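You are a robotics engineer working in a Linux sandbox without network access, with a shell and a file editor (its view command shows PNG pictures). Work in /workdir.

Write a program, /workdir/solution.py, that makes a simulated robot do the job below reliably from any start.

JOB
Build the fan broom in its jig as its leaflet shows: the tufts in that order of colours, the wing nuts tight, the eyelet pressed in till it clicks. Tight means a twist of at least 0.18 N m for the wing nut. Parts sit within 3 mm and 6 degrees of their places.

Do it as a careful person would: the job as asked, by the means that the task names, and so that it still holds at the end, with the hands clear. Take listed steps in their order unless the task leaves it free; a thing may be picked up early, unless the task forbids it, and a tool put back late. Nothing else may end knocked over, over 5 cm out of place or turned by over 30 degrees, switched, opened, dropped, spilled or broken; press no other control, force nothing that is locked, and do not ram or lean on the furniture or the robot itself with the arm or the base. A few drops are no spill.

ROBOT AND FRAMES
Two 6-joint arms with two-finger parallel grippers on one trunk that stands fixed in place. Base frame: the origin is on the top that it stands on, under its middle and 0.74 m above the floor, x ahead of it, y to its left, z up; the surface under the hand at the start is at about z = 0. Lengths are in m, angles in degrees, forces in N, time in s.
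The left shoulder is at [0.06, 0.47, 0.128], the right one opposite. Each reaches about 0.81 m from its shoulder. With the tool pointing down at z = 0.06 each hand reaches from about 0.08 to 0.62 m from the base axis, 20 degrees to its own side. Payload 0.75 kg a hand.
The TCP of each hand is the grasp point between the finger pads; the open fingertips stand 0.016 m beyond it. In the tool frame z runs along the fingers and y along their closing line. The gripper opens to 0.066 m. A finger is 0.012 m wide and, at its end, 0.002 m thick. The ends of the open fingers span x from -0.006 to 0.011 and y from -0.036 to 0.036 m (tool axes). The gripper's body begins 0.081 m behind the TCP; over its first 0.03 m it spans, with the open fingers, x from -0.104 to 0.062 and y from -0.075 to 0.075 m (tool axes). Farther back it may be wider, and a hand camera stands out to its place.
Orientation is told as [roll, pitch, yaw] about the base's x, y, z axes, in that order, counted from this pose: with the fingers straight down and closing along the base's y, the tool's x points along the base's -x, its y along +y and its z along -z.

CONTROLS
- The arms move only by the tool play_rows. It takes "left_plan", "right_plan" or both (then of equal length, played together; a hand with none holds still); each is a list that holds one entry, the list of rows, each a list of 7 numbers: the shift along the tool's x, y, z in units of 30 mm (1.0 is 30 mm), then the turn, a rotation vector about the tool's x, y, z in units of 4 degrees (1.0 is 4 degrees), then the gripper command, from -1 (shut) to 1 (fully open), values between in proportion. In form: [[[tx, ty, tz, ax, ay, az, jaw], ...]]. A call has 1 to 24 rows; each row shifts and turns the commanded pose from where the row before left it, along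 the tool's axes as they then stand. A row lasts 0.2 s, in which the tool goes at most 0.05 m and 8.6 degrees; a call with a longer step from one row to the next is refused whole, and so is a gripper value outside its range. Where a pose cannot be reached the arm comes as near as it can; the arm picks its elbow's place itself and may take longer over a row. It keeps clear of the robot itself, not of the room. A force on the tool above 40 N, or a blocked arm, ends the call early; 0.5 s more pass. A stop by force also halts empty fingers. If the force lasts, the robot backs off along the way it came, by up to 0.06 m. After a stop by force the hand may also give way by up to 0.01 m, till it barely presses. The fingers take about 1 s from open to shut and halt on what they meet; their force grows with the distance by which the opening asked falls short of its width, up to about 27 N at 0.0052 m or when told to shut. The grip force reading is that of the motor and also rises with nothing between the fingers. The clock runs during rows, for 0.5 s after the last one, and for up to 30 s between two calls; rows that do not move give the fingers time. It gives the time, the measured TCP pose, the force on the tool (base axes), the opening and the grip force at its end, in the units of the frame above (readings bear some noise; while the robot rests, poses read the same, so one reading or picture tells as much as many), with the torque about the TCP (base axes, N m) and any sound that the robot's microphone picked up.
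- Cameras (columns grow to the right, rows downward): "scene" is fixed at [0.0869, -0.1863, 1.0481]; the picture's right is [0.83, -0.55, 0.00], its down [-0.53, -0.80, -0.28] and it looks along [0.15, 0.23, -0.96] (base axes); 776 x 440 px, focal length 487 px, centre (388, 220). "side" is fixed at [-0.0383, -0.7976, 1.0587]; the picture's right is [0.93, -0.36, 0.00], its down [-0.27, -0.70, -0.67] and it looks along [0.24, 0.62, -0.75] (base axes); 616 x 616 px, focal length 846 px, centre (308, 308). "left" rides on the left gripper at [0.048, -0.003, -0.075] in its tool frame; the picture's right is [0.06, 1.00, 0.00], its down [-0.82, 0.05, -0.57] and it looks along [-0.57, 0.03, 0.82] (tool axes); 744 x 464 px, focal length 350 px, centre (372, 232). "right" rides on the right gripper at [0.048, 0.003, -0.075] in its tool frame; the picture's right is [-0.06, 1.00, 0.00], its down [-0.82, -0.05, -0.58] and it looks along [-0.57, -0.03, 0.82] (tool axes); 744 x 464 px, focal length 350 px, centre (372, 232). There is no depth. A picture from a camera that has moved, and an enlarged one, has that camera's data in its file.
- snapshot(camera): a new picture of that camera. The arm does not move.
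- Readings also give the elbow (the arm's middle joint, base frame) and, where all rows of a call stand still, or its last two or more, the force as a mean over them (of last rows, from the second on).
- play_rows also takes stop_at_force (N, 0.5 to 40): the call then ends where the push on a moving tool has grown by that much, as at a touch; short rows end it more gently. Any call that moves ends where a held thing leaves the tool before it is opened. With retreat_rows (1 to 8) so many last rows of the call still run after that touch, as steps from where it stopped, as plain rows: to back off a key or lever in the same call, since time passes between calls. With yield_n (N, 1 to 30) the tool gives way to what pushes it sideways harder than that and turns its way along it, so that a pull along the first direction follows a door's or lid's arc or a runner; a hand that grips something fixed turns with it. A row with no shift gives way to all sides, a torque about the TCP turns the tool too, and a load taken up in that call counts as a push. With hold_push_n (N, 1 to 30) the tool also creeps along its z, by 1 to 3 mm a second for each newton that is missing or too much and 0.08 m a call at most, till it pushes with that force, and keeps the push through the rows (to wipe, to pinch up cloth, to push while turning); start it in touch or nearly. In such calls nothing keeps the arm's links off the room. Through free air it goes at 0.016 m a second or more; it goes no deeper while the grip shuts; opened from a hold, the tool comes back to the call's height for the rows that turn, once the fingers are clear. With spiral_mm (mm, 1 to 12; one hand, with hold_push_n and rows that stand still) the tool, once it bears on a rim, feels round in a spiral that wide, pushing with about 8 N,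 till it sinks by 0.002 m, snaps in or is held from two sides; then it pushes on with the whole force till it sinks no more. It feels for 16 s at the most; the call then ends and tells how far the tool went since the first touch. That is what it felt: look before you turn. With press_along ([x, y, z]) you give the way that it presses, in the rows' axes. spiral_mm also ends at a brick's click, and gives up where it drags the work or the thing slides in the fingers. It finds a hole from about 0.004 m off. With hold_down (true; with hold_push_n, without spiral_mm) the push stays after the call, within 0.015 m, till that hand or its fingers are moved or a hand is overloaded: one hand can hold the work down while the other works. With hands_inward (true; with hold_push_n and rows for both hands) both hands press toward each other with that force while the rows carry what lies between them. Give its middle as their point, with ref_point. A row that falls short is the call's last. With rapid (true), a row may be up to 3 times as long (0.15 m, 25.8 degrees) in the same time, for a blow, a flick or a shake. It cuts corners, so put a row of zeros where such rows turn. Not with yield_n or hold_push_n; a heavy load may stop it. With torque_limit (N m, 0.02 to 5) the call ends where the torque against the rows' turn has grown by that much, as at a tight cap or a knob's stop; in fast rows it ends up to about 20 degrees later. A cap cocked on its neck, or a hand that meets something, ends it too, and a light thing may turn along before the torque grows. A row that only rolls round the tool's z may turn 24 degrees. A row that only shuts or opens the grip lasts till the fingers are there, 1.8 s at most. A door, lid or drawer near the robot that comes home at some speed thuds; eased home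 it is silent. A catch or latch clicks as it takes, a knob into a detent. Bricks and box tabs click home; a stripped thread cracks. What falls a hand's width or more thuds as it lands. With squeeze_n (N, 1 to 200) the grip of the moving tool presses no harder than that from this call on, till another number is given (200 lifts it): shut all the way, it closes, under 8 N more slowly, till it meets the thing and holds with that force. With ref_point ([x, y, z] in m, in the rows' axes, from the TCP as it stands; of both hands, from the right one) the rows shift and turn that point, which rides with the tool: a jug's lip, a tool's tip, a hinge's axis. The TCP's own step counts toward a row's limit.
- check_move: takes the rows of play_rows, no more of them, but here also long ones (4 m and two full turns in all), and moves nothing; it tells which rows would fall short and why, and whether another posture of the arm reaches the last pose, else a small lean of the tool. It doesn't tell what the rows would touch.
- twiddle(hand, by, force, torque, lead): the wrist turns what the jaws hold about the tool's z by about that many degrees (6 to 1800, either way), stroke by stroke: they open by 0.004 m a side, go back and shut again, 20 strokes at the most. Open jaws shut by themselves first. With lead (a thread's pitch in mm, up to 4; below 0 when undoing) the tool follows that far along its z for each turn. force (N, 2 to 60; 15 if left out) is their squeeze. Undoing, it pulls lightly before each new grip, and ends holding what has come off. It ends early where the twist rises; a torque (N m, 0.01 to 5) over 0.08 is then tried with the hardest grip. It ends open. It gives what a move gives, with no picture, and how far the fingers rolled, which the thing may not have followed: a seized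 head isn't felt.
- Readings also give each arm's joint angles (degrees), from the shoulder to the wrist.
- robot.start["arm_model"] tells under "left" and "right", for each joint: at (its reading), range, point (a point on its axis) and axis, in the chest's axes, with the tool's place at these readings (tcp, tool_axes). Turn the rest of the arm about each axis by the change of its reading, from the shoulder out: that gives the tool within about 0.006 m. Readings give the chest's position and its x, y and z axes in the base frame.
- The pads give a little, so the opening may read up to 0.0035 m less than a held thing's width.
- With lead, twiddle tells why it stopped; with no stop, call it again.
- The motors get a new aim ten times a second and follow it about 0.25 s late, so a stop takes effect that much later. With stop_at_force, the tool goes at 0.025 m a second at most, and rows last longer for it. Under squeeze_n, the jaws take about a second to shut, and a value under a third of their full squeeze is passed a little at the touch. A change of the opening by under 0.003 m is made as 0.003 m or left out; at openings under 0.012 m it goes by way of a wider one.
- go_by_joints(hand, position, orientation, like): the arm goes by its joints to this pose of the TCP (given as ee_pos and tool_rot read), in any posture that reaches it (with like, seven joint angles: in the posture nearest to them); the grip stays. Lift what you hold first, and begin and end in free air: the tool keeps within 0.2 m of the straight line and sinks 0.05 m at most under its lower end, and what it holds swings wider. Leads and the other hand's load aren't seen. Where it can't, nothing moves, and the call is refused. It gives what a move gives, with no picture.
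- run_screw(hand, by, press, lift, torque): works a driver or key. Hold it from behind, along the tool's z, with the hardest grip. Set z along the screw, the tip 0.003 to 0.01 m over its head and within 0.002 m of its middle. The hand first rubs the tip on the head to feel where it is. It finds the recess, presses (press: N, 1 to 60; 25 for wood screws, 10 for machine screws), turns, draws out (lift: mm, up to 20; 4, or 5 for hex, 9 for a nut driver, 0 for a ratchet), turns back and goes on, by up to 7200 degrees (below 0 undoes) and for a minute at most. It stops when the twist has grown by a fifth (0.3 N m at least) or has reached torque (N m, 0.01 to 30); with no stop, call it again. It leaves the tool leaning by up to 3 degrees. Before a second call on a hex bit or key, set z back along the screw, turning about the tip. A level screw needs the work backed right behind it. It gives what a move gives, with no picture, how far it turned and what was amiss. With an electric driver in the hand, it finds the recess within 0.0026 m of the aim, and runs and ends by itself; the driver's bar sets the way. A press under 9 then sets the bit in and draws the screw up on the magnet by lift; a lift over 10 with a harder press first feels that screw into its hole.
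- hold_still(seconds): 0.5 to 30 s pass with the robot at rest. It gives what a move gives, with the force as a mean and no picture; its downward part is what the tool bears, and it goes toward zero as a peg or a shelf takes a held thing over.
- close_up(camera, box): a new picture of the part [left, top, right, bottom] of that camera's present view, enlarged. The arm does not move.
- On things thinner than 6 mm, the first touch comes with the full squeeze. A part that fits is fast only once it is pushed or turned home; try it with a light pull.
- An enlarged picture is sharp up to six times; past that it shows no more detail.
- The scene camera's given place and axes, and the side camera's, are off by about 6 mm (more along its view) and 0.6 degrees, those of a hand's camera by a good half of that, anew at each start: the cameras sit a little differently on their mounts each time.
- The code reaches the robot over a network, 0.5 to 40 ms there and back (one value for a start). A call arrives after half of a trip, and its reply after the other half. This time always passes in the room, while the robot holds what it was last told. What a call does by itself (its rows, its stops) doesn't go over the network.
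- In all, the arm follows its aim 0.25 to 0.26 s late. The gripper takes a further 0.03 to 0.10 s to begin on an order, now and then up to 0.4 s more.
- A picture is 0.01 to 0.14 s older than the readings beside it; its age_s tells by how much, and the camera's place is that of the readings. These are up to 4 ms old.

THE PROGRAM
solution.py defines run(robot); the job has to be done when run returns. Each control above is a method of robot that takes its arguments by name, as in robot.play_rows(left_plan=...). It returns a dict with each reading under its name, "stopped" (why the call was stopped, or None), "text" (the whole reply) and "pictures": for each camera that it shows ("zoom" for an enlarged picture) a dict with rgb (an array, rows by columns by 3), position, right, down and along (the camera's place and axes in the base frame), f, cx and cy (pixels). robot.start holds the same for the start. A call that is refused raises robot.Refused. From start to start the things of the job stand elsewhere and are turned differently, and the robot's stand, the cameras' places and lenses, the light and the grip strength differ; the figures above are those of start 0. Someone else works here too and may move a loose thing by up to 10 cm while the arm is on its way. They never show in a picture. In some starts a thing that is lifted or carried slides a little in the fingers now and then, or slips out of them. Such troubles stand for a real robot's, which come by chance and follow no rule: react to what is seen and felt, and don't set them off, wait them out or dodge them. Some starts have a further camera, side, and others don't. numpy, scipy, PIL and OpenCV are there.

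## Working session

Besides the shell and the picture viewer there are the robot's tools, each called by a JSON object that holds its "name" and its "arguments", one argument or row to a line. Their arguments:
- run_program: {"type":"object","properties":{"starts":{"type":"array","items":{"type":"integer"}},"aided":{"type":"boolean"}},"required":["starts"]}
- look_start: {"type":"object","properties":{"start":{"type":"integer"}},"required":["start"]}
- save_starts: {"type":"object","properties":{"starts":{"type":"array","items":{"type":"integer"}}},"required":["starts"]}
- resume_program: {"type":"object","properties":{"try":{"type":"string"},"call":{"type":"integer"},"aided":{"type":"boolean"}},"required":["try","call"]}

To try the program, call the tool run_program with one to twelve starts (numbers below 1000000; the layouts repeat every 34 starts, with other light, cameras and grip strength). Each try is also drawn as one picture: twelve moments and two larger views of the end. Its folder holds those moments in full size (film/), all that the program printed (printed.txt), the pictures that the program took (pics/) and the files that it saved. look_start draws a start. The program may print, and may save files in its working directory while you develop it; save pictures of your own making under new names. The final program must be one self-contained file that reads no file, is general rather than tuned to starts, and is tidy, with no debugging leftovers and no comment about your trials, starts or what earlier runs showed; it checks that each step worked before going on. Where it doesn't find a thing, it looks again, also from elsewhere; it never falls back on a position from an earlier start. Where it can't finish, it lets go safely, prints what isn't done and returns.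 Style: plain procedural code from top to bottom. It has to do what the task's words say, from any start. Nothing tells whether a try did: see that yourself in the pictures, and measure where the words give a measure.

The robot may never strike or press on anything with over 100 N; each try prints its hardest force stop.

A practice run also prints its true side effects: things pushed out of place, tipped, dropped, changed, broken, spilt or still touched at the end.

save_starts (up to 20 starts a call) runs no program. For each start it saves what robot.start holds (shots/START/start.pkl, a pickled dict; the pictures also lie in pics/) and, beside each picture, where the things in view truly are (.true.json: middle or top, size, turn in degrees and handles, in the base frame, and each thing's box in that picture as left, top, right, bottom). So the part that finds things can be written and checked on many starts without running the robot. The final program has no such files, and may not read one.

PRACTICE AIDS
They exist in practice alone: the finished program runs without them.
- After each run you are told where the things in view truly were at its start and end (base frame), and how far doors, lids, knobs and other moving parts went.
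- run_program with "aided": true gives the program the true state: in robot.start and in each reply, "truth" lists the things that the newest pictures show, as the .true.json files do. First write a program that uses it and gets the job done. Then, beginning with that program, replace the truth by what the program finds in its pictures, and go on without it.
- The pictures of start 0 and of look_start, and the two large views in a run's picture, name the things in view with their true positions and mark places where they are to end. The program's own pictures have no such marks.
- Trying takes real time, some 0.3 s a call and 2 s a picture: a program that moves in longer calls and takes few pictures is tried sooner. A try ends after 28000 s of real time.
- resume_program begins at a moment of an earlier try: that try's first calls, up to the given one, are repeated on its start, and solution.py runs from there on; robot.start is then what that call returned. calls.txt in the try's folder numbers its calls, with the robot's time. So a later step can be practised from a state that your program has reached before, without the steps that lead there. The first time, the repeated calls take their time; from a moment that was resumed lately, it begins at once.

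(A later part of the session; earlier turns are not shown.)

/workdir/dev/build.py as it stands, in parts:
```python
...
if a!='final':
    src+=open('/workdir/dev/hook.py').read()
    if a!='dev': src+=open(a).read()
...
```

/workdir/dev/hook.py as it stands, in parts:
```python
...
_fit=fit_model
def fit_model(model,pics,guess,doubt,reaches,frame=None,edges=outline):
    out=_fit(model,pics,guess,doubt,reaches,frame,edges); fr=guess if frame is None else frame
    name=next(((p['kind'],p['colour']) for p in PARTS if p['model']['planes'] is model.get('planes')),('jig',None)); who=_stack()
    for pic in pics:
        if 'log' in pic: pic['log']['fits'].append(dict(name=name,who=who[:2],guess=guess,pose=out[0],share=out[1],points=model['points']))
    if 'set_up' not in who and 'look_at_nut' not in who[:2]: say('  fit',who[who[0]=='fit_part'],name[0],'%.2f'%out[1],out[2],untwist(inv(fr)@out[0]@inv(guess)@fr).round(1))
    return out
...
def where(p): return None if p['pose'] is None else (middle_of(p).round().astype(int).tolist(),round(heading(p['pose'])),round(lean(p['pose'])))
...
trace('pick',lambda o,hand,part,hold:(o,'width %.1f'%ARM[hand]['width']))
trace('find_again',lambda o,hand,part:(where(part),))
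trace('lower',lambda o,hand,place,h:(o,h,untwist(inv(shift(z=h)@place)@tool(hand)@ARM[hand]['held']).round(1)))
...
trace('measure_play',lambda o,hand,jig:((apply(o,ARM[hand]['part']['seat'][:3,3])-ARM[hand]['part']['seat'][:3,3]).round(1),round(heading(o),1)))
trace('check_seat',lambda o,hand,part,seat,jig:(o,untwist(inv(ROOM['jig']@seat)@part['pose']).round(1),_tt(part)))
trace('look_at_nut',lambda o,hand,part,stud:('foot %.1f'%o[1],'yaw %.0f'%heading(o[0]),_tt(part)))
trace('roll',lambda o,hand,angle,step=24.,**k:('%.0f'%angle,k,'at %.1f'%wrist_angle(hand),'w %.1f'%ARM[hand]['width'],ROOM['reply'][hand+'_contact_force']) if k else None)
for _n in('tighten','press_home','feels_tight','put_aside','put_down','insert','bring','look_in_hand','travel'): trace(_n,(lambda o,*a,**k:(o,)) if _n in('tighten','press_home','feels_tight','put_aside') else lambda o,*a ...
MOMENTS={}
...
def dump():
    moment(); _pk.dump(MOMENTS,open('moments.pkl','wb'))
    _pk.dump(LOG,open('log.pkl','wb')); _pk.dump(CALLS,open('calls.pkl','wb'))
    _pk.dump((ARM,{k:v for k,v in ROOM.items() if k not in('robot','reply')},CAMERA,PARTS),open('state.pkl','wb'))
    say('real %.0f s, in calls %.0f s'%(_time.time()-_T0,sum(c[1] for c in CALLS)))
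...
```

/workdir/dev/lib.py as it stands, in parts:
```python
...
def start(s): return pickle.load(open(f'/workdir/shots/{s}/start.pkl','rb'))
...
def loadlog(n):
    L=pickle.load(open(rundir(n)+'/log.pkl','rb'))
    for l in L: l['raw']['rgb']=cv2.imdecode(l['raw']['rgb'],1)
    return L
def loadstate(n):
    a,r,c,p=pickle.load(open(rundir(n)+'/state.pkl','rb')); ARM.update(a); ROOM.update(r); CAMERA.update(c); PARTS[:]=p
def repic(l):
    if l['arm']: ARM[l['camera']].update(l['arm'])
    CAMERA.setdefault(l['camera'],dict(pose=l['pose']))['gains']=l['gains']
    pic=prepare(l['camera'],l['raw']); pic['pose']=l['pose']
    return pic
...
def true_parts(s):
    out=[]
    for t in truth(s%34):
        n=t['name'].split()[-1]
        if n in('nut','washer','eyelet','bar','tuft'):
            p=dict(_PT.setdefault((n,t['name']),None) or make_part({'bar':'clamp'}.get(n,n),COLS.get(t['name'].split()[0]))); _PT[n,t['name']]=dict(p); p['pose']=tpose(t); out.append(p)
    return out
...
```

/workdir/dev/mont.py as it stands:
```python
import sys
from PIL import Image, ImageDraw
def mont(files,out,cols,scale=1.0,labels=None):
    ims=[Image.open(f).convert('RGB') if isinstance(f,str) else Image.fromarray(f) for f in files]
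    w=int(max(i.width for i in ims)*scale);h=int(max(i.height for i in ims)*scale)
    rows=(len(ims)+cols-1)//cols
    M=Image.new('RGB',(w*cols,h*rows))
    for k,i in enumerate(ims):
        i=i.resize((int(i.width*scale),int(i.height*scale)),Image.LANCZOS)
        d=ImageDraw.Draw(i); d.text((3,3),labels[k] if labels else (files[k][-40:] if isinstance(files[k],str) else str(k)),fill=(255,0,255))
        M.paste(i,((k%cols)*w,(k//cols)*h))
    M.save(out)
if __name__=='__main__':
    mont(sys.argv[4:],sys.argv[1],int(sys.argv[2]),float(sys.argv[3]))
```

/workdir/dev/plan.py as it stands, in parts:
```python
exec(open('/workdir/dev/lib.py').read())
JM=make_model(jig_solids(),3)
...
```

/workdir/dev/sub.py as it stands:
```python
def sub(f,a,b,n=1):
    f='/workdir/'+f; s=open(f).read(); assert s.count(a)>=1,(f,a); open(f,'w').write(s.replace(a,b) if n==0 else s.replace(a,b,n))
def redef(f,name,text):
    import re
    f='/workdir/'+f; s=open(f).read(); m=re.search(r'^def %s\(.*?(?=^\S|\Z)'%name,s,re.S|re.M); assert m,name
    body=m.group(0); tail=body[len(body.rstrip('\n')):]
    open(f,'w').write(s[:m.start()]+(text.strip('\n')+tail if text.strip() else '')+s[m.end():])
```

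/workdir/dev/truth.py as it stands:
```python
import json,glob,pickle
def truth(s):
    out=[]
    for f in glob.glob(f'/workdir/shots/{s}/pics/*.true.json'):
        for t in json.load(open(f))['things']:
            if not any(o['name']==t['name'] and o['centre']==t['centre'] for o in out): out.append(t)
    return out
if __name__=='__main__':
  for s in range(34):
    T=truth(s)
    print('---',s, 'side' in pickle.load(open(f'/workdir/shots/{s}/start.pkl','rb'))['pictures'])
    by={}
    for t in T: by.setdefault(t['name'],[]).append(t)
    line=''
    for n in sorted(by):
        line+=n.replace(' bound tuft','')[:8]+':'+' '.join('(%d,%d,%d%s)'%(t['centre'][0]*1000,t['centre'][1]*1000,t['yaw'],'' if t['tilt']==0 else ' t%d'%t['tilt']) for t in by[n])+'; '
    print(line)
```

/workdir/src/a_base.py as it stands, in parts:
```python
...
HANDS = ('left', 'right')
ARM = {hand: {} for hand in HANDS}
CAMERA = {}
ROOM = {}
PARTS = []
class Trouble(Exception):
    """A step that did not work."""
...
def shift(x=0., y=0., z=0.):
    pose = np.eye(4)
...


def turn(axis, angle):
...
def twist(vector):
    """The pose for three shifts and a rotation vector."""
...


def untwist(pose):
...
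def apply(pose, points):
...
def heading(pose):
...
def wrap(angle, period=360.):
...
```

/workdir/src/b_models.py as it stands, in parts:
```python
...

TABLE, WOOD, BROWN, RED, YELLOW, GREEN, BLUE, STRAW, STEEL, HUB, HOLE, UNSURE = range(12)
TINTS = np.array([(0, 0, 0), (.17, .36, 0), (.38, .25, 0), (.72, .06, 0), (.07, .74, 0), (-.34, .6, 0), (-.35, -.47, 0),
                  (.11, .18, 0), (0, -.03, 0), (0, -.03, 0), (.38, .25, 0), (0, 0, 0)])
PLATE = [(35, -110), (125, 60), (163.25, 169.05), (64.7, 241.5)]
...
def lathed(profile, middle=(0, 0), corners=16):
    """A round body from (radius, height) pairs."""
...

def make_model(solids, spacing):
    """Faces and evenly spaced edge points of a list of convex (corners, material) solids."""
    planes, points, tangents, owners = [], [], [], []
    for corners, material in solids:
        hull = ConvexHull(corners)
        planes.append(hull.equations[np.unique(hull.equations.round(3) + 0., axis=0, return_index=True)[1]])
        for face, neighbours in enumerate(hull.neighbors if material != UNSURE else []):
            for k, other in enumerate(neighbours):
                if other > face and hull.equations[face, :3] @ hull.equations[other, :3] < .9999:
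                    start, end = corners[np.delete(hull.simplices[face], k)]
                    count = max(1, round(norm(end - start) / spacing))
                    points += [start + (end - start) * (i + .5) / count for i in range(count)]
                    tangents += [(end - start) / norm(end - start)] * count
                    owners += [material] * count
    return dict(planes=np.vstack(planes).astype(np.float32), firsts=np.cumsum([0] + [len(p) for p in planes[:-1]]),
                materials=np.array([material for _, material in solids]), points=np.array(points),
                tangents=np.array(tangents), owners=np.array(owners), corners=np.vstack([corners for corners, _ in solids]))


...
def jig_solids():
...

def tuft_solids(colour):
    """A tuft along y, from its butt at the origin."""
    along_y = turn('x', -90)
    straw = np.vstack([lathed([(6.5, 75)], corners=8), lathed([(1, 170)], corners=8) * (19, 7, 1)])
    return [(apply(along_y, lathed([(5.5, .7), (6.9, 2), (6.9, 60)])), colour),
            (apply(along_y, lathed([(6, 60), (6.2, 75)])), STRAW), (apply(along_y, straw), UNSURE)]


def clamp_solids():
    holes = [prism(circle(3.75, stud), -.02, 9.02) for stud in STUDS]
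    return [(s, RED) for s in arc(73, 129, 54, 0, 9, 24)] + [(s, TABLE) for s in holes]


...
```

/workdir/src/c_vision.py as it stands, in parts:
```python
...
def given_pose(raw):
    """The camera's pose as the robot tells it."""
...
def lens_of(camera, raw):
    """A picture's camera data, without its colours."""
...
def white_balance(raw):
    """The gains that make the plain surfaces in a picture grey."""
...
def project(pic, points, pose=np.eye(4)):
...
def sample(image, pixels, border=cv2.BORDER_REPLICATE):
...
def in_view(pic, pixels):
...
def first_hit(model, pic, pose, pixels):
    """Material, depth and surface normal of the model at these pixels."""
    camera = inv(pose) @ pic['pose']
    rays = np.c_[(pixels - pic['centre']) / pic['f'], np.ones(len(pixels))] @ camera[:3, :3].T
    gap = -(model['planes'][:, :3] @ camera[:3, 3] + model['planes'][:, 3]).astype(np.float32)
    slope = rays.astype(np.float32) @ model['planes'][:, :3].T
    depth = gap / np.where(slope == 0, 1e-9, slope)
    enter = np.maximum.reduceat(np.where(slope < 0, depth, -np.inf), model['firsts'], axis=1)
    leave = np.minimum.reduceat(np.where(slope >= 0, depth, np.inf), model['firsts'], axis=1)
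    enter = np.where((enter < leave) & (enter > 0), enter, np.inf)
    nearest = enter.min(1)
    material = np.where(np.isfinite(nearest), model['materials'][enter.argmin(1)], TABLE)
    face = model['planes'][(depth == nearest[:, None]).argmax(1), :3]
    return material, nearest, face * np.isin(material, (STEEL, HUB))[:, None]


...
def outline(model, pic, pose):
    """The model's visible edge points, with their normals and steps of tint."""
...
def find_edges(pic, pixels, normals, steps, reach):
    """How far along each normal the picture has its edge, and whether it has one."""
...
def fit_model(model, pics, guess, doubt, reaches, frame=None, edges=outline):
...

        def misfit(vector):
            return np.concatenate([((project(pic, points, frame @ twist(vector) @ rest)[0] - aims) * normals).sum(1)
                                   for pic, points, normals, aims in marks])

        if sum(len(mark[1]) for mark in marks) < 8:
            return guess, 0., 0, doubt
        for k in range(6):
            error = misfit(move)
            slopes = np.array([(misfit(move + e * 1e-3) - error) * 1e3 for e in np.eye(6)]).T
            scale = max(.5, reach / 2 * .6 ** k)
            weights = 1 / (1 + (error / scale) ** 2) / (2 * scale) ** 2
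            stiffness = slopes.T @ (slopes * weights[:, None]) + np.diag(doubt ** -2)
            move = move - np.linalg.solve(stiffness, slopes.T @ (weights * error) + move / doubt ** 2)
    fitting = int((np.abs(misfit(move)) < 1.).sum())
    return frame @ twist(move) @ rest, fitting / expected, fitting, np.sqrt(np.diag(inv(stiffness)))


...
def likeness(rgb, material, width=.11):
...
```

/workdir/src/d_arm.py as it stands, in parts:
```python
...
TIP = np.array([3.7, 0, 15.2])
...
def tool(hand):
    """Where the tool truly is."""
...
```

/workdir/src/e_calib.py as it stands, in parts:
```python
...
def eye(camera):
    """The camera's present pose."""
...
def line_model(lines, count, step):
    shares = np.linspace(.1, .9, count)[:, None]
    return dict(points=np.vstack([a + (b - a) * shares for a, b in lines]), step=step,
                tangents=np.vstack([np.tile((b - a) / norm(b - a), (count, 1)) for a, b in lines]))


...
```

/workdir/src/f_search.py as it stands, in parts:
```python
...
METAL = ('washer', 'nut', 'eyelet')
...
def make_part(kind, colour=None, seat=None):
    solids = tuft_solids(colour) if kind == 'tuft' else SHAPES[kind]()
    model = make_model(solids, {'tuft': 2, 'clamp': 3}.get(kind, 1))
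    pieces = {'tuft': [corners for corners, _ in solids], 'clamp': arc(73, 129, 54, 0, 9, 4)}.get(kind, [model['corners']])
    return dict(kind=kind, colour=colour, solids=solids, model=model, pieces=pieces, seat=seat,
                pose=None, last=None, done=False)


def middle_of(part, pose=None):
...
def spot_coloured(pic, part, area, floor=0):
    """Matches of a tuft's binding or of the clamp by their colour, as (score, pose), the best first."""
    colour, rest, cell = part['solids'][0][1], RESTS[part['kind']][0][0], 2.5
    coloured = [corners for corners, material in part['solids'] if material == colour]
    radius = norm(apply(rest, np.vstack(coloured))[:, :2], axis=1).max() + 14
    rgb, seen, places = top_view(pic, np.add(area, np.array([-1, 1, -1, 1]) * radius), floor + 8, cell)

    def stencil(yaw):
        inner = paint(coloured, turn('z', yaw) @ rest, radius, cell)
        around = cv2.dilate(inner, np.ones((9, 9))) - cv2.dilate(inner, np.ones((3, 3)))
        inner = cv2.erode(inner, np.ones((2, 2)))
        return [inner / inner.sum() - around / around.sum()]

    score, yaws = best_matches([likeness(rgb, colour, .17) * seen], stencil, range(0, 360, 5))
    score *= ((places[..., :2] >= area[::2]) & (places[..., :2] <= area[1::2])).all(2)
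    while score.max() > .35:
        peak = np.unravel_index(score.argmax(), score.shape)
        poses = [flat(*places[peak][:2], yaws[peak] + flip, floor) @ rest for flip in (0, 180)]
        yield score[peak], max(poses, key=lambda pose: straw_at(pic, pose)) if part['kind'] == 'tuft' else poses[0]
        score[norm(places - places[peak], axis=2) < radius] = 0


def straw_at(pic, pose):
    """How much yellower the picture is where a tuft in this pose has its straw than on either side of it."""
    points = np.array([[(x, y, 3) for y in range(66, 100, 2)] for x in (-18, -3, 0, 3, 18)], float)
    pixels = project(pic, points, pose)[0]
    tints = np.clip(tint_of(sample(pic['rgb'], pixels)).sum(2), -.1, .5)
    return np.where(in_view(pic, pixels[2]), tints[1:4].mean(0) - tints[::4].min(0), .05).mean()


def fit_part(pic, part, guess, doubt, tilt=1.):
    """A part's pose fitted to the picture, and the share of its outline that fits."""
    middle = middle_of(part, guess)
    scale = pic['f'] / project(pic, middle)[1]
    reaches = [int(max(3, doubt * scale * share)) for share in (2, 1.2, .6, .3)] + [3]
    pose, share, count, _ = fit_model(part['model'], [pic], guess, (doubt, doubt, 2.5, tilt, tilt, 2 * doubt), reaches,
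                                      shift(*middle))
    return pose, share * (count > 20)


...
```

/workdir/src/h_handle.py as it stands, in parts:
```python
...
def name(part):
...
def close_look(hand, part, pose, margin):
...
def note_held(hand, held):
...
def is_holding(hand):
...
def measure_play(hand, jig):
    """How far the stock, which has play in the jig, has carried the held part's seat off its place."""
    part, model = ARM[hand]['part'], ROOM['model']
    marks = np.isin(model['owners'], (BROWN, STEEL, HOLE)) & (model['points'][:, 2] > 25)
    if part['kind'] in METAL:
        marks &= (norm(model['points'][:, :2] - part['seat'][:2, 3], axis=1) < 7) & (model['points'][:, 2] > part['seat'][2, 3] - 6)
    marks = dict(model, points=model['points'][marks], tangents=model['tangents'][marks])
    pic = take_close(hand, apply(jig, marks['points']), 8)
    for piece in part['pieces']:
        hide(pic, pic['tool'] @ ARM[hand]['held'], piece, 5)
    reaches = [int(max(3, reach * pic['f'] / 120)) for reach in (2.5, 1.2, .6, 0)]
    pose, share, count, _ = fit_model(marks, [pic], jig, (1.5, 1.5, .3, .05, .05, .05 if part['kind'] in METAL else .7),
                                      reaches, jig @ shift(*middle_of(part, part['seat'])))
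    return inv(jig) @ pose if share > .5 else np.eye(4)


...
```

```bash
cd /workdir/dev && python3 - <<'EOF'
from sub import *
sub('src/b_models.py',"""TABLE, WOOD, BROWN, RED, YELLOW, GREEN, BLUE, STRAW, STEEL, HUB, HOLE, UNSURE = range(12)
TINTS = np.array([(0, 0, 0), (.17, .36, 0), (.38, .25, 0), (.72, .06, 0), (.07, .74, 0), (-.34, .6, 0), (-.35, -.47, 0),
                  (.11, .18, 0), (0, -.03, 0), (0, -.03, 0), (.38, .25, 0), (0, 0, 0)])""",
"""TABLE, WOOD, BROWN, RED, YELLOW, GREEN, BLUE, STRAW, STEEL, HUB, HOLE, DULL, UNSURE = range(13)
TINTS = np.array([(0, 0, 0), (.17, .36, 0), (.38, .25, 0), (.68, .06, 0), (.07, .72, 0), (-.34, .66, 0), (-.35, -.47, 0),
                  (.11, .19, 0), (0, -.03, 0), (0, -.03, 0), (.38, .25, 0), (.2, .2, 0), (0, 0, 0)])""")
sub('src/b_models.py','''def make_model(solids, spacing):
    """Faces and evenly spaced edge points of a list of convex (corners, material) solids."""''',
'''def make_model(solids, spacing, backdrop=TABLE, rough=0.):
    """Faces and evenly spaced edge points of a list of convex (corners, material) solids with so rough a surface."""''')
sub('src/b_models.py',"owners=np.array(owners), corners=np.vstack([corners for corners, _ in solids]))","owners=np.array(owners), corners=np.vstack([corners for corners, _ in solids]),\n                backdrop=backdrop, rough=rough)")
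redef('src/b_models.py','tuft_solids','''
def tuft_solids(colour):
    """A tuft along y, from its butt at the origin."""
    along_y = turn('x', -90)
    straw = np.vstack([lathed([(6.5, 75)], corners=8), lathed([(1, 170)], corners=8) * (19, 7, 1)])
    return [(apply(along_y, lathed([(5.5, .7), (6.85, 2), (6.85, 60)])), colour),
            (apply(along_y, lathed([(5.5, 60), (5.8, 75)])), DULL), (apply(along_y, straw), UNSURE)]
''')
sub('src/b_models.py',"[(s, TABLE) for s in holes]","[(s, DULL) for s in holes]")
sub('src/c_vision.py',"model['materials'][enter.argmin(1)], TABLE)","model['materials'][enter.argmin(1)], model['backdrop'])")
sub('src/c_vision.py',"""        def misfit(vector):
            return np.concatenate([((project(pic, points, frame @ twist(vector) @ rest)[0] - aims) * normals).sum(1)
                                   for pic, points, normals, aims in marks])
""","""        def misfit(vector):
            return np.concatenate([((project(pic, points, frame @ twist(vector) @ rest)[0] - aims) * normals).sum(1)
                                   for pic, points, normals, aims in marks])
""")
redef('src/c_vision.py','fit_model','''
def fit_model(model, pic, guess, doubt, reaches, frame=None, edges=outline):
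    """Move the model onto the picture's edges, held to the guess by its doubt along and about the frame's axes.

    Gives the pose, the share of the outline that fits, the number of fitting points and the spread left.
    """
    frame = guess if frame is None else frame
    move, doubt, rest = np.zeros(6), np.array(doubt, float), inv(frame) @ guess
    grain = max(1., model['rough'] * pic['f'] / norm(pic['pose'][:3, 3] - frame[:3, 3]))
    for reach in reaches:
        pose = frame @ twist(move) @ rest
        points, normals, steps = edges(model, pic, pose)
        pixels = project(pic, points, pose)[0]
        offsets, found = find_edges(pic, pixels, normals, steps, reach) if len(points) else (0, np.zeros(0, bool))
        if found.sum() < 8:
            return guess, 0., 0, doubt

        def misfit(vector):
            moved = project(pic, points, frame @ twist(vector) @ rest)[0] - pixels
            return ((moved * normals).sum(1) - offsets)[found]

        for k in range(6):
            error = misfit(move)
            slopes = np.array([(misfit(move + e * 1e-3) - error) * 1e3 for e in np.eye(6)]).T
            scale = max(.5 * grain, reach / 2 * .6 ** k)
            weights = 1 / (1 + (error / scale) ** 2) / (2 * scale) ** 2
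            stiffness = slopes.T @ (slopes * weights[:, None]) + np.diag(doubt ** -2)
            move = move - np.linalg.solve(stiffness, slopes.T @ (weights * error) + move / doubt ** 2)
    fitting = int((np.abs(misfit(move)) < grain).sum())
    return frame @ twist(move) @ rest, fitting / len(points), fitting, np.sqrt(np.diag(inv(stiffness)))
''')
import re,glob
for f in glob.glob('/workdir/src/*.py'):
    s=open(f).read(); s2=s.replace(', [pic], ',', pic, '); open(f,'w').write(s2)
sub('src/e_calib.py',"for a, b in lines]), step=step,","for a, b in lines]), step=step, rough=0.,")
sub('src/f_search.py',"    model = make_model(solids, {'tuft': 2, 'clamp': 3}.get(kind, 1))","    model = make_model(solids, *{'tuft': (2, DULL, .4), 'clamp': (3, DULL)}.get(kind, [1]))")
redef('src/f_search.py','straw_at','''
def straw_at(pic, pose):
    """How much of the colour of straw the picture has where a tuft in this pose has its straw."""
    points = np.array([[(x, y, 4) for y in range(66, 110, 2)] for x in (-3, 0, 3)], float)
    pixels = project(pic, points, pose)[0]
    return np.where(in_view(pic, pixels), likeness(sample(pic['rgb'], pixels), STRAW, .08), .3).mean()
''')
sub('dev/hook.py',"def fit_model(model,pics,guess,doubt,reaches,frame=None,edges=outline):\n    out=_fit(model,pics,guess,doubt,reaches,frame,edges);","def fit_model(model,pic,guess,doubt,reaches,frame=None,edges=outline):\n    pics=[pic]; out=_fit(model,pic,guess,doubt,reaches,frame,edges);")
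sub('dev/lib.py',"ARM.update(a); ROOM.update(r); CAMERA.update(c); PARTS[:]=p","ARM.update(a); ROOM.update(r); CAMERA.update(c); PARTS[:]=p\n    for q in PARTS: q.update({k:v for k,v in make_part(q['kind'],q['colour']).items() if k in('solids','model','pieces')})\n    ROOM['model']=make_model(jig_solids(),3)")
EOF
grep -n "fit_model(" ../src/*.py | cut -c1-170
./py <<'EOF'
# direction of tufts in the start pictures: straw evidence right minus wrong
d=[]
for s in range(34):
    st=start(s); P=[p for p in true_parts(s) if p['kind']=='tuft']
    for cam,raw in st['pictures'].items():
        pic=dict(lens_of(cam,raw),rgb=np.float32(raw['rgb'])*white_balance(raw),pose=given_pose(raw))
        for p in P:
            m=middle_of(p); px,dep=project(pic,m[None])
            if not in_view(pic,px)[0] or dep[0]<20: continue
            for sc,pose in spot_coloured(pic,p,np.repeat(m[:2],2)+(-25,25,-25,25)):
                if sc>.5:
                    if abs(wrap(heading(pose)-heading(p['pose'])))>90: pose=pose@shift(0,60)@turn('z',180)
                    a,b=straw_at(pic,pose),straw_at(pic,pose@shift(0,60)@turn('z',180)); d.append((a-b,a,b,s,cam))
                break
d.sort(); print(len(d)); print([(round(x[1],2),round(x[2],2),x[3],x[4]) for x in d[:25]]); print(np.percentile([x[0] for x in d],[10,25,50]))
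EOF
```

```text
../src/c_vision.py:121:def fit_model(model, pic, guess, doubt, reaches, frame=None, edges=outline):
../src/e_calib.py:76:    pose, share = fit_model(line_model(lines, 16, (0, 0, -.6)), pic, pic['tool'], (4, 4, 5, .4, .4, .4),
../src/e_calib.py:121:    pose, share, count, _ = fit_model(ROOM['model'], pic, guess, doubt, reaches)
../src/e_calib.py:149:        seen, share, _, spread = fit_model(ROOM['model'], pic, ROOM['jig'], (15, 15, 15, 4, 4, 4), (25, 14, 7, 4, 3))
../src/f_search.py:124:    pose, share, count, _ = fit_model(part['model'], pic, guess, (doubt, doubt, 2.5, tilt, tilt, 2 * doubt), reaches,
../src/h_handle.py:92:        pose, share = fit_model(part['model'], pic, guess, (2, .5, 1.5, 1.5, 5, 2), reaches, frame)[:2]
../src/h_handle.py:161:    pose, share = fit_model(ROOM['model'], pic, guess, (3, 3, 2, .5, .5, .5), (14, 8, 4, 3), guess @ shift(*seat[:3, 3]))[:2]
../src/h_handle.py:176:    pose, share, count, _ = fit_model(marks, pic, jig, (1.5, 1.5, .3, .05, .05, .05 if part['kind'] in METAL else .7),
532
[(np.float64(0.3), np.float64(0.75), 24, 'left'), (np.float64(0.06), np.float64(0.35), 18, 'scene'), (np.float64(0.01), np.float64(0.27), 17, 'side'), (np.float64(0.12), np.float64(0.3), 2, 'scene'), (np.float64(0.3), np.float64(0.39), 2, 'right'), (np.float64(0.36), np.float64(0.44), 11, 'side'), (np.float64(0.25), np.float64(0.32), 3, 'left'), (np.float64(0.0), np.float64(0.04), 27, 'side'), (np.float64(0.05), np.float64(0.1), 2, 'scene'), (np.float64(0.64), np.float64(0.68), 6, 'scene'), (np.float64(0.01), np.float64(0.04), 1, 'scene'), (np.float64(0.0), np.float64(0.03), 27, 'scene'), (np.float64(0.41), np.float64(0.45), 26, 'scene'), (np.float64(0.35), np.float64(0.38), 9, 'side'), (np.float64(0.14), np.float64(0.17), 2, 'side'), (np.float64(0.0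), np.float64(0.01), 12, 'scene'), (np.float64(0.06), np.float64(0.06), 17, 'right'), (np.float64(0.32), np.float64(0.32), 30, 'right'), (np.float64(0.01), np.float64(0.0), 18, 'right'), (np.float64(0.63), np.float64(0.63), 32, 'right'), (np.float64(0.2), np.float64(0.19), 16, 'left'), (np.float64(0.45), np.float64(0.44), 2, 'side'), (np.float64(0.04), np.float64(0.02), 1, 'left'), (np.float64(0.14), np.float64(0.12), 16, 'side'), (np.float64(0.26), np.float64(0.24), 17, 'side')]
[0.22 0.42 0.64]
```

```bash
cd /workdir/dev && ./py <<'EOF'
def tex(pic,pose):
    x,y=np.meshgrid(np.arange(-12,12.1,.75),np.arange(64,110,1.5)); P=np.stack([x,y,np.full(x.shape,3.)],-1)
    px=project(pic,P,pose)[0]; seen=in_view(pic,px); rgb=sample(pic['rgb'],np.clip(px,-9,9999))
    ok=cv2.erode(seen.astype(np.uint8),np.ones((3,3)))>0
    if ok.sum()<60: return np.nan,np.nan
    al,ac=np.abs(np.gradient(np.log(rgb.mean(2)+12)))
    return (np.minimum(ac,.15)-np.minimum(al,.15))[ok].mean()*20, likeness(rgb,STRAW,.08)[ok&(abs(x)<4)].mean()
d=[]
def add(pic,pose,tag):
    a,b=tex(pic,pose),tex(pic,pose@shift(0,60)@turn('z',180)); d.append((*a,*b,tag))
for s in range(34):
    st=start(s); P=[p for p in true_parts(s) if p['kind']=='tuft']
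    for cam,raw in st['pictures'].items():
        if cam in HANDS: continue
        pic=dict(lens_of(cam,raw),rgb=np.float32(raw['rgb'])*white_balance(raw),pose=given_pose(raw))
        pic['free']&=(cv2.blur(pic['rgb'].max(2),(5,5))>70).astype(np.uint8)
        for p in P:
            m=middle_of(p); px,dep=project(pic,m[None])
            if not in_view(pic,px)[0] or dep[0]<20: continue
            for sc,pose in spot_coloured(pic,p,np.repeat(m[:2],2)+(-25,25,-25,25)):
                if sc>.5:
                    if abs(wrap(heading(pose)-heading(p['pose'])))>90: pose=pose@shift(0,60)@turn('z',180)
                    add(pic,pose,'fixed')
                break
for run in ((29,11),(29,0)):
    loadstate(run); L=loadlog(run)
    for l in L:
        if l['fits'] and l['fits'][0]['name'][0]=='tuft' and 'look_in_hand' not in l['stack']:
            add(repic(l),l['fits'][0]['pose'],[k for k in l['stack'] if k in('find_again','pick','check_seat')][0])
pickle.dump(d,open('/tmp/d.pkl','wb'))
for tag in ('fixed','find_again','pick','check_seat'):
    A=np.array([x[:4] for x in d if x[4]==tag]); print(tag,len(A),np.isnan(A).sum(0))
    for i,n in enumerate(('tex+','like+','tex-','like-')): print('  ',n,np.nanpercentile(A[:,i],[0,2,10,50,90,98,100]))
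    for w in (0,.5,1,100): print('  wrong',w,((A[:,0]+w*A[:,1])<(A[:,2]+w*A[:,3])).sum(),end='')
    print()
EOF
```

```text
fixed 375 [3 3 4 4]
   tex+ [-0.63 -0.21  0.06  0.31  0.51  0.71  0.88]
   like+ [0.   0.26 0.45 0.79 0.91 0.94 0.96]
   tex- [-1.02 -0.62 -0.29 -0.1  -0.03  0.07  0.17]
   like- [0.   0.01 0.01 0.06 0.38 0.55 0.72]
  wrong 0 15  wrong 0.5 4  wrong 1 3  wrong 100 10
find_again 33 [1 1 9 9]
   tex+ [-0.33 -0.32  0.44  0.97  1.19  1.22  1.22]
   like+ [0.14 0.14 0.42 0.67 0.8  0.81 0.82]
   tex- [-0.55 -0.55 -0.26 -0.02  0.62  0.79  0.85]
   like- [0.01 0.02 0.02 0.06 0.61 0.67 0.67]
  wrong 0 3  wrong 0.5 3  wrong 1 3  wrong 100 3
pick 27 [0 0 8 8]
   tex+ [-0.63  0.09  0.78  0.98  1.08  1.19  1.2 ]
   like+ [0.09 0.25 0.45 0.64 0.78 0.78 0.79]
   tex- [-1.21 -0.94 -0.16 -0.02  0.02  0.35  0.54]
   like- [0.01 0.01 0.01 0.09 0.16 0.42 0.56]
  wrong 0 1  wrong 0.5 1  wrong 1 1  wrong 100 1
check_seat 16 [0 0 7 7]
   tex+ [0.58 0.58 0.62 0.77 0.87 0.93 0.95]
   like+ [0.53 0.53 0.54 0.59 0.68 0.72 0.72]
   tex- [-1.27 -1.13 -0.54 -0.18 -0.05 -0.05 -0.05]
   like- [0.03 0.04 0.05 0.09 0.2  0.24 0.25]
  wrong 0 0  wrong 0.5 0  wrong 1 0  wrong 100 0
```

```bash
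cd /workdir/dev && python3 - <<'EOF'
from sub import *
redef('src/f_search.py','straw_at','''
def straw_at(pic, pose):
    """How much the picture looks like straw, in colour and grain, where a tuft in this pose has its straw."""
    x, y = np.meshgrid(np.arange(-12, 12.1, .75), np.arange(64, 110, 1.5))
    pixels = project(pic, np.stack([x, y, np.full(x.shape, 3.)], -1), pose)[0]
    seen = cv2.erode(in_view(pic, pixels).astype(np.uint8), np.ones((3, 3))) > 0
    if (seen & (np.abs(x) < 4)).sum() < 30:
        return .6
    rgb = sample(pic['rgb'], np.clip(pixels, -9, 9999))
    along, across = np.minimum(np.abs(np.gradient(np.log(rgb.mean(2) + 12))), .15)
    return 20 * (across - along)[seen].mean() + likeness(rgb, STRAW, .08)[seen & (np.abs(x) < 4)].mean()
''')
redef('src/h_handle.py','look_in_hand','''
def look_in_hand(hand):
    """See how the part sits in the fingers; it may have slid."""
    arm, part = ARM[hand], ARM[hand]['part']
    if not is_holding(hand):
        raise Trouble(f'the {name(part)} slipped out of the fingers')
    pic = close_look(hand, part, tool(hand) @ arm['held'], 10)
    note_held(hand, inv(pic['tool']) @ track(pic, part, pic['tool'] @ arm['held'], pic['tool'] @ shift(TIP[0], 0, TIP[2] - arm['hold']['depth'])))


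def track(pic, part, known, pinch):
    """The pose of a held part, which can only have slid and turned about the pinch; the known one if the picture is unclear."""
    reaches = (3, 1.5, .7, 0) if part['kind'] in METAL else (9, 5, 2, .8)
    reaches = [int(max(3, reach * pic['f'] / 100)) for reach in reaches]
    expected, best = max(len(outline(part['model'], pic, known)[0]), 25), (.3, known)
    for x, z, angle in itertools.product((0, -5, 5), (0, 4), (0, -15, 15, -35, 35)):
        guess = pinch @ shift(x, 0, z) @ turn('y', angle) @ inv(pinch) @ known
        pose, share, count, _ = fit_model(part['model'], pic, guess, (3, .5, 1.5, 1.5, 6, 2), reaches, pinch)
        best = max(best, (min(share, count / expected) - .12 * bool(x or z or angle), pose), key=lambda fit: fit[0])
        if best[0] > .62:
            break
    return best[1]
''')
EOF
cat > ev_track.py <<'EOF'
from lib import *
rng=np.random.default_rng(0)
run=(int(sys.argv[1]),int(sys.argv[2])); kind=sys.argv[3]; step=int(sys.argv[4]) if len(sys.argv)>4 else 1
loadstate(run); L=loadlog(run); base=None; rows=[]
_f=fit_model; last=[]
def fit_model(*a,**k):
    o=_f(*a,**k); last.append(o[1]); return o
n=0
for i,l in enumerate(L):
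    if 'look_in_hand' not in l['stack'] or not l['fits'] or l['fits'][0]['name'][0]!=kind: continue
    part=[p for p in PARTS if (p['kind'],p['colour'])==l['fits'][0]['name']][0]
    pic=repic(l); pinch=pic['tool']@shift(TIP[0],0,TIP[2]-l['arm']['hold']['depth'])
    if 'pick' in l['stack']: base=l['arm']['held']
    n+=1
    if n%step: continue
    known=pic['tool']@base; last.clear(); p0=track(pic,part,known,pinch); d=lambda p,k:untwist(inv(pinch)@p@inv(k)@pinch)[[0,2,4]]
    s='%d c%s cam%+d sh %.2f n%d %s |'%(i,part['colour'],np.sign(base[0,1]),last[0],len(last),d(p0,known).round(1))
    for x,z,a in ((6,0,0),(-6,2,0),(0,0,12),(2,-2,-25)):
        p=track(pic,part,pinch@shift(x,0,z)@turn('y',a)@inv(pinch)@p0,pinch); s+=' %s'%d(p,p0).round().astype(int).tolist()
    print(s)
EOF
(OMP_NUM_THREADS=1 python3 ev_track.py 29 11 tuft 3 > /tmp/o1 & OMP_NUM_THREADS=1 python3 ev_track.py 29 0 tuft 3 > /tmp/o2; wait); cat /tmp/o1 /tmp/o2
```

```text
Traceback (most recent call last):
  File "/workdir/dev/ev_track.py", line 17, in <module>
    s='%d c%s cam%+d sh %.2f n%d %s |'%(i,part['colour'],np.sign(base[0,1]),last[0],len(last),d(p0,known).round(1))
                                                                            ~~~~^^^
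IndexError: list index out of range
Traceback (most recent call last):
  File "/workdir/dev/ev_track.py", line 17, in <module>
    s='%d c%s cam%+d sh %.2f n%d %s |'%(i,part['colour'],np.sign(base[0,1]),last[0],len(last),d(p0,known).round(1))
                                                                            ~~~~^^^
IndexError: list index out of range
```

```bash
cd /workdir/dev && sed -i "1s/.*/exec(open('\/workdir\/dev\/lib.py').read())/" ev_track.py && sed -i "s#echo \"from lib import \*\"#echo \"exec(open('/workdir/dev/lib.py').read())\"#" py && (OMP_NUM_THREADS=1 python3 ev_track.py 29 11 tuft 3 > /tmp/o1 & OMP_NUM_THREADS=1 python3 ev_track.py 29 0 tuft 3 > /tmp/o2; wait); cat /tmp/o1 /tmp/o2
```

```text
36 c6 cam-1 sh 1.00 n1 [-0.7 -0.4  2.3] | [0, 0, -1] [-2, 2, 5] [-1, 1, 2] [3, -3, -13]
44 c6 cam-1 sh 0.85 n1 [-1.2  0.3  2.9] | [1, -1, -1] [-1, 1, 1] [-1, 1, 1] [3, -3, -9]
50 c6 cam-1 sh 0.81 n1 [-1.3  0.3  2.8] | [2, -1, -1] [-1, 1, 1] [0, 1, 1] [3, -3, -8]
57 c4 cam+1 sh 0.88 n1 [-1.2  0.2 -0.4] | [0, 0, 0] [-1, 2, -1] [0, 0, 0] [1, -1, 1]
63 c4 cam+1 sh 0.54 n30 [-3.7  3.8 17.9] | [1, 0, 6] [-5, 7, 2] [2, 0, 13] [2, -3, 1]
69 c4 cam+1 sh 0.30 n30 [-7.9  4.9 27.2] | [6, 0, 0] [-7, 1, -14] [2, 3, -2] [3, 0, -2]
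73 c4 cam+1 sh 0.00 n30 [-6.9  5.2 27.2] | [6, 0, 0] [-8, 6, 0] [-2, 0, 10] [-4, 3, 1]
82 c4 cam+1 sh 0.89 n1 [-0.1 -0.6 -0.1] | [0, -1, 0] [-4, 1, 3] [0, -1, 1] [1, -1, 1]
87 c4 cam+1 sh 0.79 n1 [-0.1 -0.5 -0.5] | [3, -1, -3] [-2, 1, 0] [1, 0, 5] [1, -2, 1]
96 c3 cam+1 sh 0.84 n1 [-0.2 -0.2 -0.2] | [0, -1, 1] [-1, 1, -1] [1, -1, 9] [1, -2, 1]
103 c3 cam+1 sh 0.95 n1 [ 0.2 -0.2 -0.1] | [0, -1, 0] [-1, 2, -1] [0, 0, 0] [1, -1, 1]
110 c3 cam+1 sh 0.98 n1 [-0.5 -0.2 -0.8] | [0, -1, 1] [-1, 1, -1] [0, 0, 1] [1, -1, 1]
117 c3 cam+1 sh 0.93 n1 [-0.3 -0.1 -0.5] | [0, 0, 0] [-1, 1, -1] [0, 0, 0] [1, -1, 1]
124 c3 cam+1 sh 0.95 n1 [-0.2 -0.4 -0.2] | [0, -1, 0] [-1, 1, -1] [0, 0, 0] [1, -1, 1]
131 c3 cam+1 sh 0.91 n1 [-0.5 -0.3 -0.4] | [0, -1, 0] [-1, 1, -1] [0, 0, 0] [1, -1, 1]
138 c3 cam+1 sh 0.96 n1 [-0.5 -0.2 -0.3] | [0, -1, 0] [-1, 1, -1] [0, 0, 0] [1, -1, 1]
145 c3 cam+1 sh 0.95 n1 [-0.5 -0.1 -0.1] | [0, -1, 0] [-1, 2, -1] [0, 0, 0] [1, -1, 1]
151 c3 cam+1 sh 0.82 n1 [-0.2 -0.7  0.1] | [1, -1, 1] [-1, 2, -2] [0, 0, 0] [1, -2, 1]
158 c3 cam+1 sh 0.82 n1 [-2.3 -0.   0.1] | [0, 0, 0] [-1, 2, -1] [0, 0, 0] [1, -1, 1]
165 c3 cam+1 sh 0.32 n18 [-4.9  3.7 22.1] | [1, -1, 1] [-11, 4, 1] [0, -1, 0] [0, 1, 0]
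171 c3 cam+1 sh 0.27 n8 [-4.   2.  23.4] | [-1, 2, 0] [-1, 1, 0] [2, 0, 14] [0, 0, 0]
175 c3 cam+1 sh 0.17 n30 [-6.9  4.4 23.1] | [14, 0, -8] [-3, 5, 4] [-3, 4, -2] [0, 1, -1]
179 c3 cam+1 sh 0.00 n30 [ 1.4 -0.  24.8] | [5, -1, -3] [-3, 5, -1] [-7, 0, 11] [2, 1, -3]
185 c3 cam+1 sh 0.00 n18 [-7.1  4.6 27.2] | [-1, 1, -3] [-6, 3, 0] [-5, 3, -1] [-1, 1, 0]
193 c3 cam-1 sh 0.95 n1 [-1.4  0.   2.6] | [2, -1, -2] [-2, 2, 5] [0, 0, 3] [2, -2, -23]
199 c3 cam-1 sh 1.00 n1 [-1.3 -0.4  5.4] | [2, 0, 0] [-2, 3, 5] [-1, 0, 3] [3, -3, -12]
206 c5 cam+1 sh 0.91 n1 [-0.7 -0.  -0.3] | [0, 0, 0] [-1, 2, -1] [0, 0, 1] [1, -1, 1]
212 c5 cam+1 sh 0.89 n1 [-0.5 -0.4 -0.4] | [0, -1, 0] [-1, 1, -1] [1, 0, 5] [-1, -1, -11]
221 c5 cam-1 sh 0.85 n1 [-1.6 -0.   4.8] | [5, -1, 0] [-3, 3, 4] [0, 0, 1] [1, -1, -3]
226 c5 cam-1 sh 0.75 n1 [-1.7  0.6  1.7] | [5, 0, -1] [-3, 3, 4] [0, 1, 3] [0, -3, -13]
26 c6 cam+1 sh 0.76 n1 [-0.5  0.  -0.3] | [0, -1, 0] [-1, 2, -1] [0, -1, 0] [1, -1, 1]
32 c6 cam+1 sh 0.89 n1 [-0.1 -0.8  0.1] | [1, -1, 1] [-1, 1, -1] [0, -1, 1] [1, -2, 1]
39 c4 cam+1 sh 0.89 n1 [-0.5 -0.4 -0.5] | [0, -1, 1] [-1, 2, -1] [2, -1, 7] [1, -1, 1]
45 c4 cam+1 sh 0.84 n1 [-0.4 -0.6 -0.5] | [0, 0, 0] [-1, 1, -1] [1, 0, 7] [1, -2, 1]
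54 c4 cam-1 sh 1.00 n1 [5.1 0.7 3.2] | [4, 0, 1] [-1, 2, 3] [-1, 1, 4] [2, -3, -11]
59 c4 cam-1 sh 0.93 n1 [ 5.1 -1.4 17.6] | [6, -1, 3] [-4, 3, 5] [0, 0, 3] [3, -4, -11]
63 c4 cam-1 sh 0.61 n23 [ 6.1 -0.5 20.2] | [2, 0, 3] [-4, 4, 4] [0, 0, 1] [0, -2, -2]
74 c4 cam+1 sh 0.89 n1 [-0.6  0.6 -0.7] | [2, -1, 7] [-1, 2, -2] [1, 0, 7] [0, -1, 1]
80 c4 cam+1 sh 0.80 n1 [-0.2 -0.2 -0.4] | [6, 0, 0] [-1, 2, -1] [1, 0, 7] [1, -1, 1]
88 c3 cam+1 sh 0.84 n1 [-0.6  0.5 -0.7] | [0, 0, 0] [-1, 2, -2] [0, 0, 0] [1, -1, 1]
95 c3 cam+1 sh 0.76 n1 [-0.4  0.5 -0.5] | [0, -1, 0] [-1, 2, -2] [1, 0, 6] [-1, 1, -1]
101 c3 cam+1 sh 0.76 n1 [ 0.1 -0.4 -0.2] | [0, -1, 0] [-1, 2, -1] [0, -1, 1] [1, -1, 1]
110 c3 cam-1 sh 0.96 n1 [ 0.3 -0.5  0.1] | [5, 0, 3] [-6, 1, 1] [0, 0, 4] [3, -3, -11]
116 c3 cam-1 sh 0.98 n1 [ 0.1 -0.5  2. ] | [5, 0, 4] [-6, 2, 3] [0, 0, 3] [3, -3, -11]
123 c5 cam+1 sh 0.84 n1 [-0.1 -0.5 -0.3] | [1, -1, 1] [-1, 2, -1] [0, -1, 1] [1, -2, 1]
129 c5 cam+1 sh 0.89 n1 [-0.3 -0.3 -0.6] | [0, -1, 1] [-1, 1, -1] [0, -1, 1] [1, -2, 1]
138 c5 cam-1 sh 0.91 n1 [ 0.2 -0.5  1.4] | [5, 0, 4] [-7, 2, 4] [-1, 1, 2] [2, -3, -12]
```

```bash
cd /workdir/dev && python3 - <<'EOF'
from sub import *
sub('src/c_vision.py',"find_edges(pic, pixels, normals, steps, reach) if len(points)","find_edges(pic, pixels, normals * grain, steps, reach) if len(points)")
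sub('src/c_vision.py',"return ((moved * normals).sum(1) - offsets)[found]","return ((moved * normals).sum(1) / grain - offsets)[found]")
sub('src/c_vision.py',"scale = max(.5 * grain, reach / 2 * .6 ** k)","scale = max(.5, reach / 2 * .6 ** k)")
sub('src/c_vision.py',"(np.abs(misfit(move)) < grain)","(np.abs(misfit(move)) < 1)")
sub('src/c_vision.py',"    for reach in reaches:\n        pose = frame","    for reach in (max(3, int(reach / grain)) for reach in reaches):\n        pose = frame")
sub('src/f_search.py',"(2, DULL, .4)","(2, DULL, .5)")
sub('src/f_search.py',"reaches = [int(max(3, doubt * scale * share)) for share in (2, 1.2, .6, .3)] + [3]","reaches = [doubt * scale * share for share in (2, 1.2, .6, .3, 0)]")
sub('src/h_handle.py',"""    reaches = (3, 1.5, .7, 0) if part['kind'] in METAL else (9, 5, 2, .8)
    reaches = [int(max(3, reach * pic['f'] / 100)) for reach in reaches]
""","""    reaches = np.array((3, 1.5, .7, 0) if part['kind'] in METAL else (9, 6, 3, 0)) * pic['f'] / 100
""")
sub('src/h_handle.py',"reaches = [int(max(3, reach * pic['f'] / 120)) for reach in (2.5, 1.2, .6, 0)]","reaches = np.array((2.5, 1.2, .6, 0)) * pic['f'] / 120")
EOF
(OMP_NUM_THREADS=1 python3 ev_track.py 29 11 tuft 3 > /tmp/o1 & OMP_NUM_THREADS=1 python3 ev_track.py 29 0 tuft 3 > /tmp/o2; wait); cat /tmp/o1 /tmp/o2 | grep -v -E "n30|n18|^1[0-5]. c3"; python3 show.py 29 0 54 110 138
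```

```text
36 c6 cam-1 sh 1.00 n1 [-0.7 -0.2  2.2] | [0, 0, 0] [-2, 2, 4] [-1, 1, 3] [3, -3, -14]
44 c6 cam-1 sh 0.89 n1 [-0.1 -0.8  1.8] | [1, -1, -1] [-2, 2, 2] [-1, 1, 3] [3, -3, -10]
50 c6 cam-1 sh 0.89 n1 [-0.2 -0.8  1.6] | [2, 0, 0] [-2, 2, 2] [-1, 1, 3] [3, -3, -10]
57 c4 cam+1 sh 0.79 n1 [-0.9  0.1  0.1] | [0, -1, 1] [-2, 2, 0] [0, 0, 2] [1, -1, 1]
63 c4 cam+1 sh 0.52 n3 [-1.2 -0.3 19.5] | [1, -1, 0] [-1, 2, -1] [0, 0, 0] [1, -2, 1]
82 c4 cam+1 sh 0.84 n1 [-0.  -0.3  0.7] | [0, -1, 1] [-2, 1, 0] [0, -1, 2] [1, -2, 1]
87 c4 cam+1 sh 0.82 n1 [-0.2 -0.2 -0.4] | [0, -1, 1] [-2, 2, 0] [0, -1, 4] [1, -1, 1]
96 c3 cam+1 sh 0.90 n1 [-0.3 -0.  -0.2] | [1, -1, 1] [-2, 2, 0] [0, -1, 3] [1, -2, 1]
165 c3 cam+1 sh 0.64 n1 [-3.8  0.6 18.7] | [-1, 3, 4] [-1, 2, 4] [1, 0, 6] [1, 0, 5]
193 c3 cam-1 sh 0.97 n1 [-1.2 -0.3  2.3] | [2, -1, 0] [-2, 3, 3] [-1, 1, 4] [2, -3, -16]
199 c3 cam-1 sh 0.97 n1 [-0.9 -1.   4.1] | [2, 0, -1] [-2, 2, 4] [-1, 1, 3] [3, -4, -12]
206 c5 cam+1 sh 0.89 n1 [-0.7  0.1 -0.4] | [0, 0, 0] [-1, 2, -1] [1, 0, 3] [1, -1, 1]
212 c5 cam+1 sh 0.93 n1 [-0.4 -0.8 -0.8] | [1, -1, 1] [-1, 1, -1] [0, -1, 1] [1, -2, 2]
221 c5 cam-1 sh 0.79 n1 [-0.9  0.4  5.7] | [1, -1, -1] [-1, 1, 0] [0, 1, 2] [0, 0, 1]
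226 c5 cam-1 sh 0.77 n1 [-1.7  1.7  1.9] | [1, 0, 0] [-1, 1, 1] [0, 1, 2] [0, -1, -2]
26 c6 cam+1 sh 0.85 n1 [-0.4 -0.2 -0. ] | [0, -1, 0] [-2, 1, 0] [0, 0, 1] [1, -1, 1]
32 c6 cam+1 sh 0.89 n1 [-0.2 -0.5 -0.2] | [1, -1, 1] [-1, 1, 0] [0, -1, 1] [1, -2, 1]
39 c4 cam+1 sh 0.89 n1 [-0.7 -0.1 -0.6] | [0, 0, 0] [-2, 2, 0] [1, -1, 3] [1, -1, 1]
45 c4 cam+1 sh 0.95 n1 [-0.4 -0.7 -0.3] | [1, -1, 1] [-2, 1, 0] [0, -1, 2] [1, -2, 1]
54 c4 cam-1 sh 1.00 n1 [4.9 0.7 4.3] | [2, 0, 0] [-2, 2, 4] [1, 1, 3] [3, -3, -12]
59 c4 cam-1 sh 0.96 n1 [ 3.2 -0.5 19.8] | [2, -1, 0] [-3, 3, 4] [0, 1, 2] [4, -4, -11]
63 c4 cam-1 sh 0.56 n3 [ 4.  -0.3 22.2] | [4, -1, 9] [0, 1, 1] [1, -1, 0] [2, -3, -4]
74 c4 cam+1 sh 0.91 n1 [-0.5  0.3 -0.4] | [1, -1, 3] [-2, 1, 0] [0, -1, 4] [1, -1, 1]
80 c4 cam+1 sh 0.79 n1 [-0.3  0.1 -0.4] | [0, -1, 1] [-2, 2, 0] [0, -1, 3] [1, -1, 1]
88 c3 cam+1 sh 0.89 n1 [-0.5  0.4 -0.4] | [0, 0, 0] [-2, 2, 0] [0, 0, 2] [1, -1, 1]
95 c3 cam+1 sh 0.84 n1 [-0.2  0.1 -0.3] | [0, 0, 0] [-2, 2, 0] [0, 0, 3] [1, -1, 1]
123 c5 cam+1 sh 0.86 n1 [-0.1 -0.3 -0.3] | [1, -1, 0] [-2, 2, 0] [-1, -1, 2] [1, -2, 1]
129 c5 cam+1 sh 0.82 n1 [-0.3 -0.6 -0.6] | [1, -1, 0] [-2, 2, 0] [0, -1, 1] [0, 1, -1]
138 c5 cam-1 sh 0.93 n1 [0.3 0.3 4.7] | [1, -1, 0] [-1, 1, 2] [-1, 1, 3] [3, -3, -12]
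```

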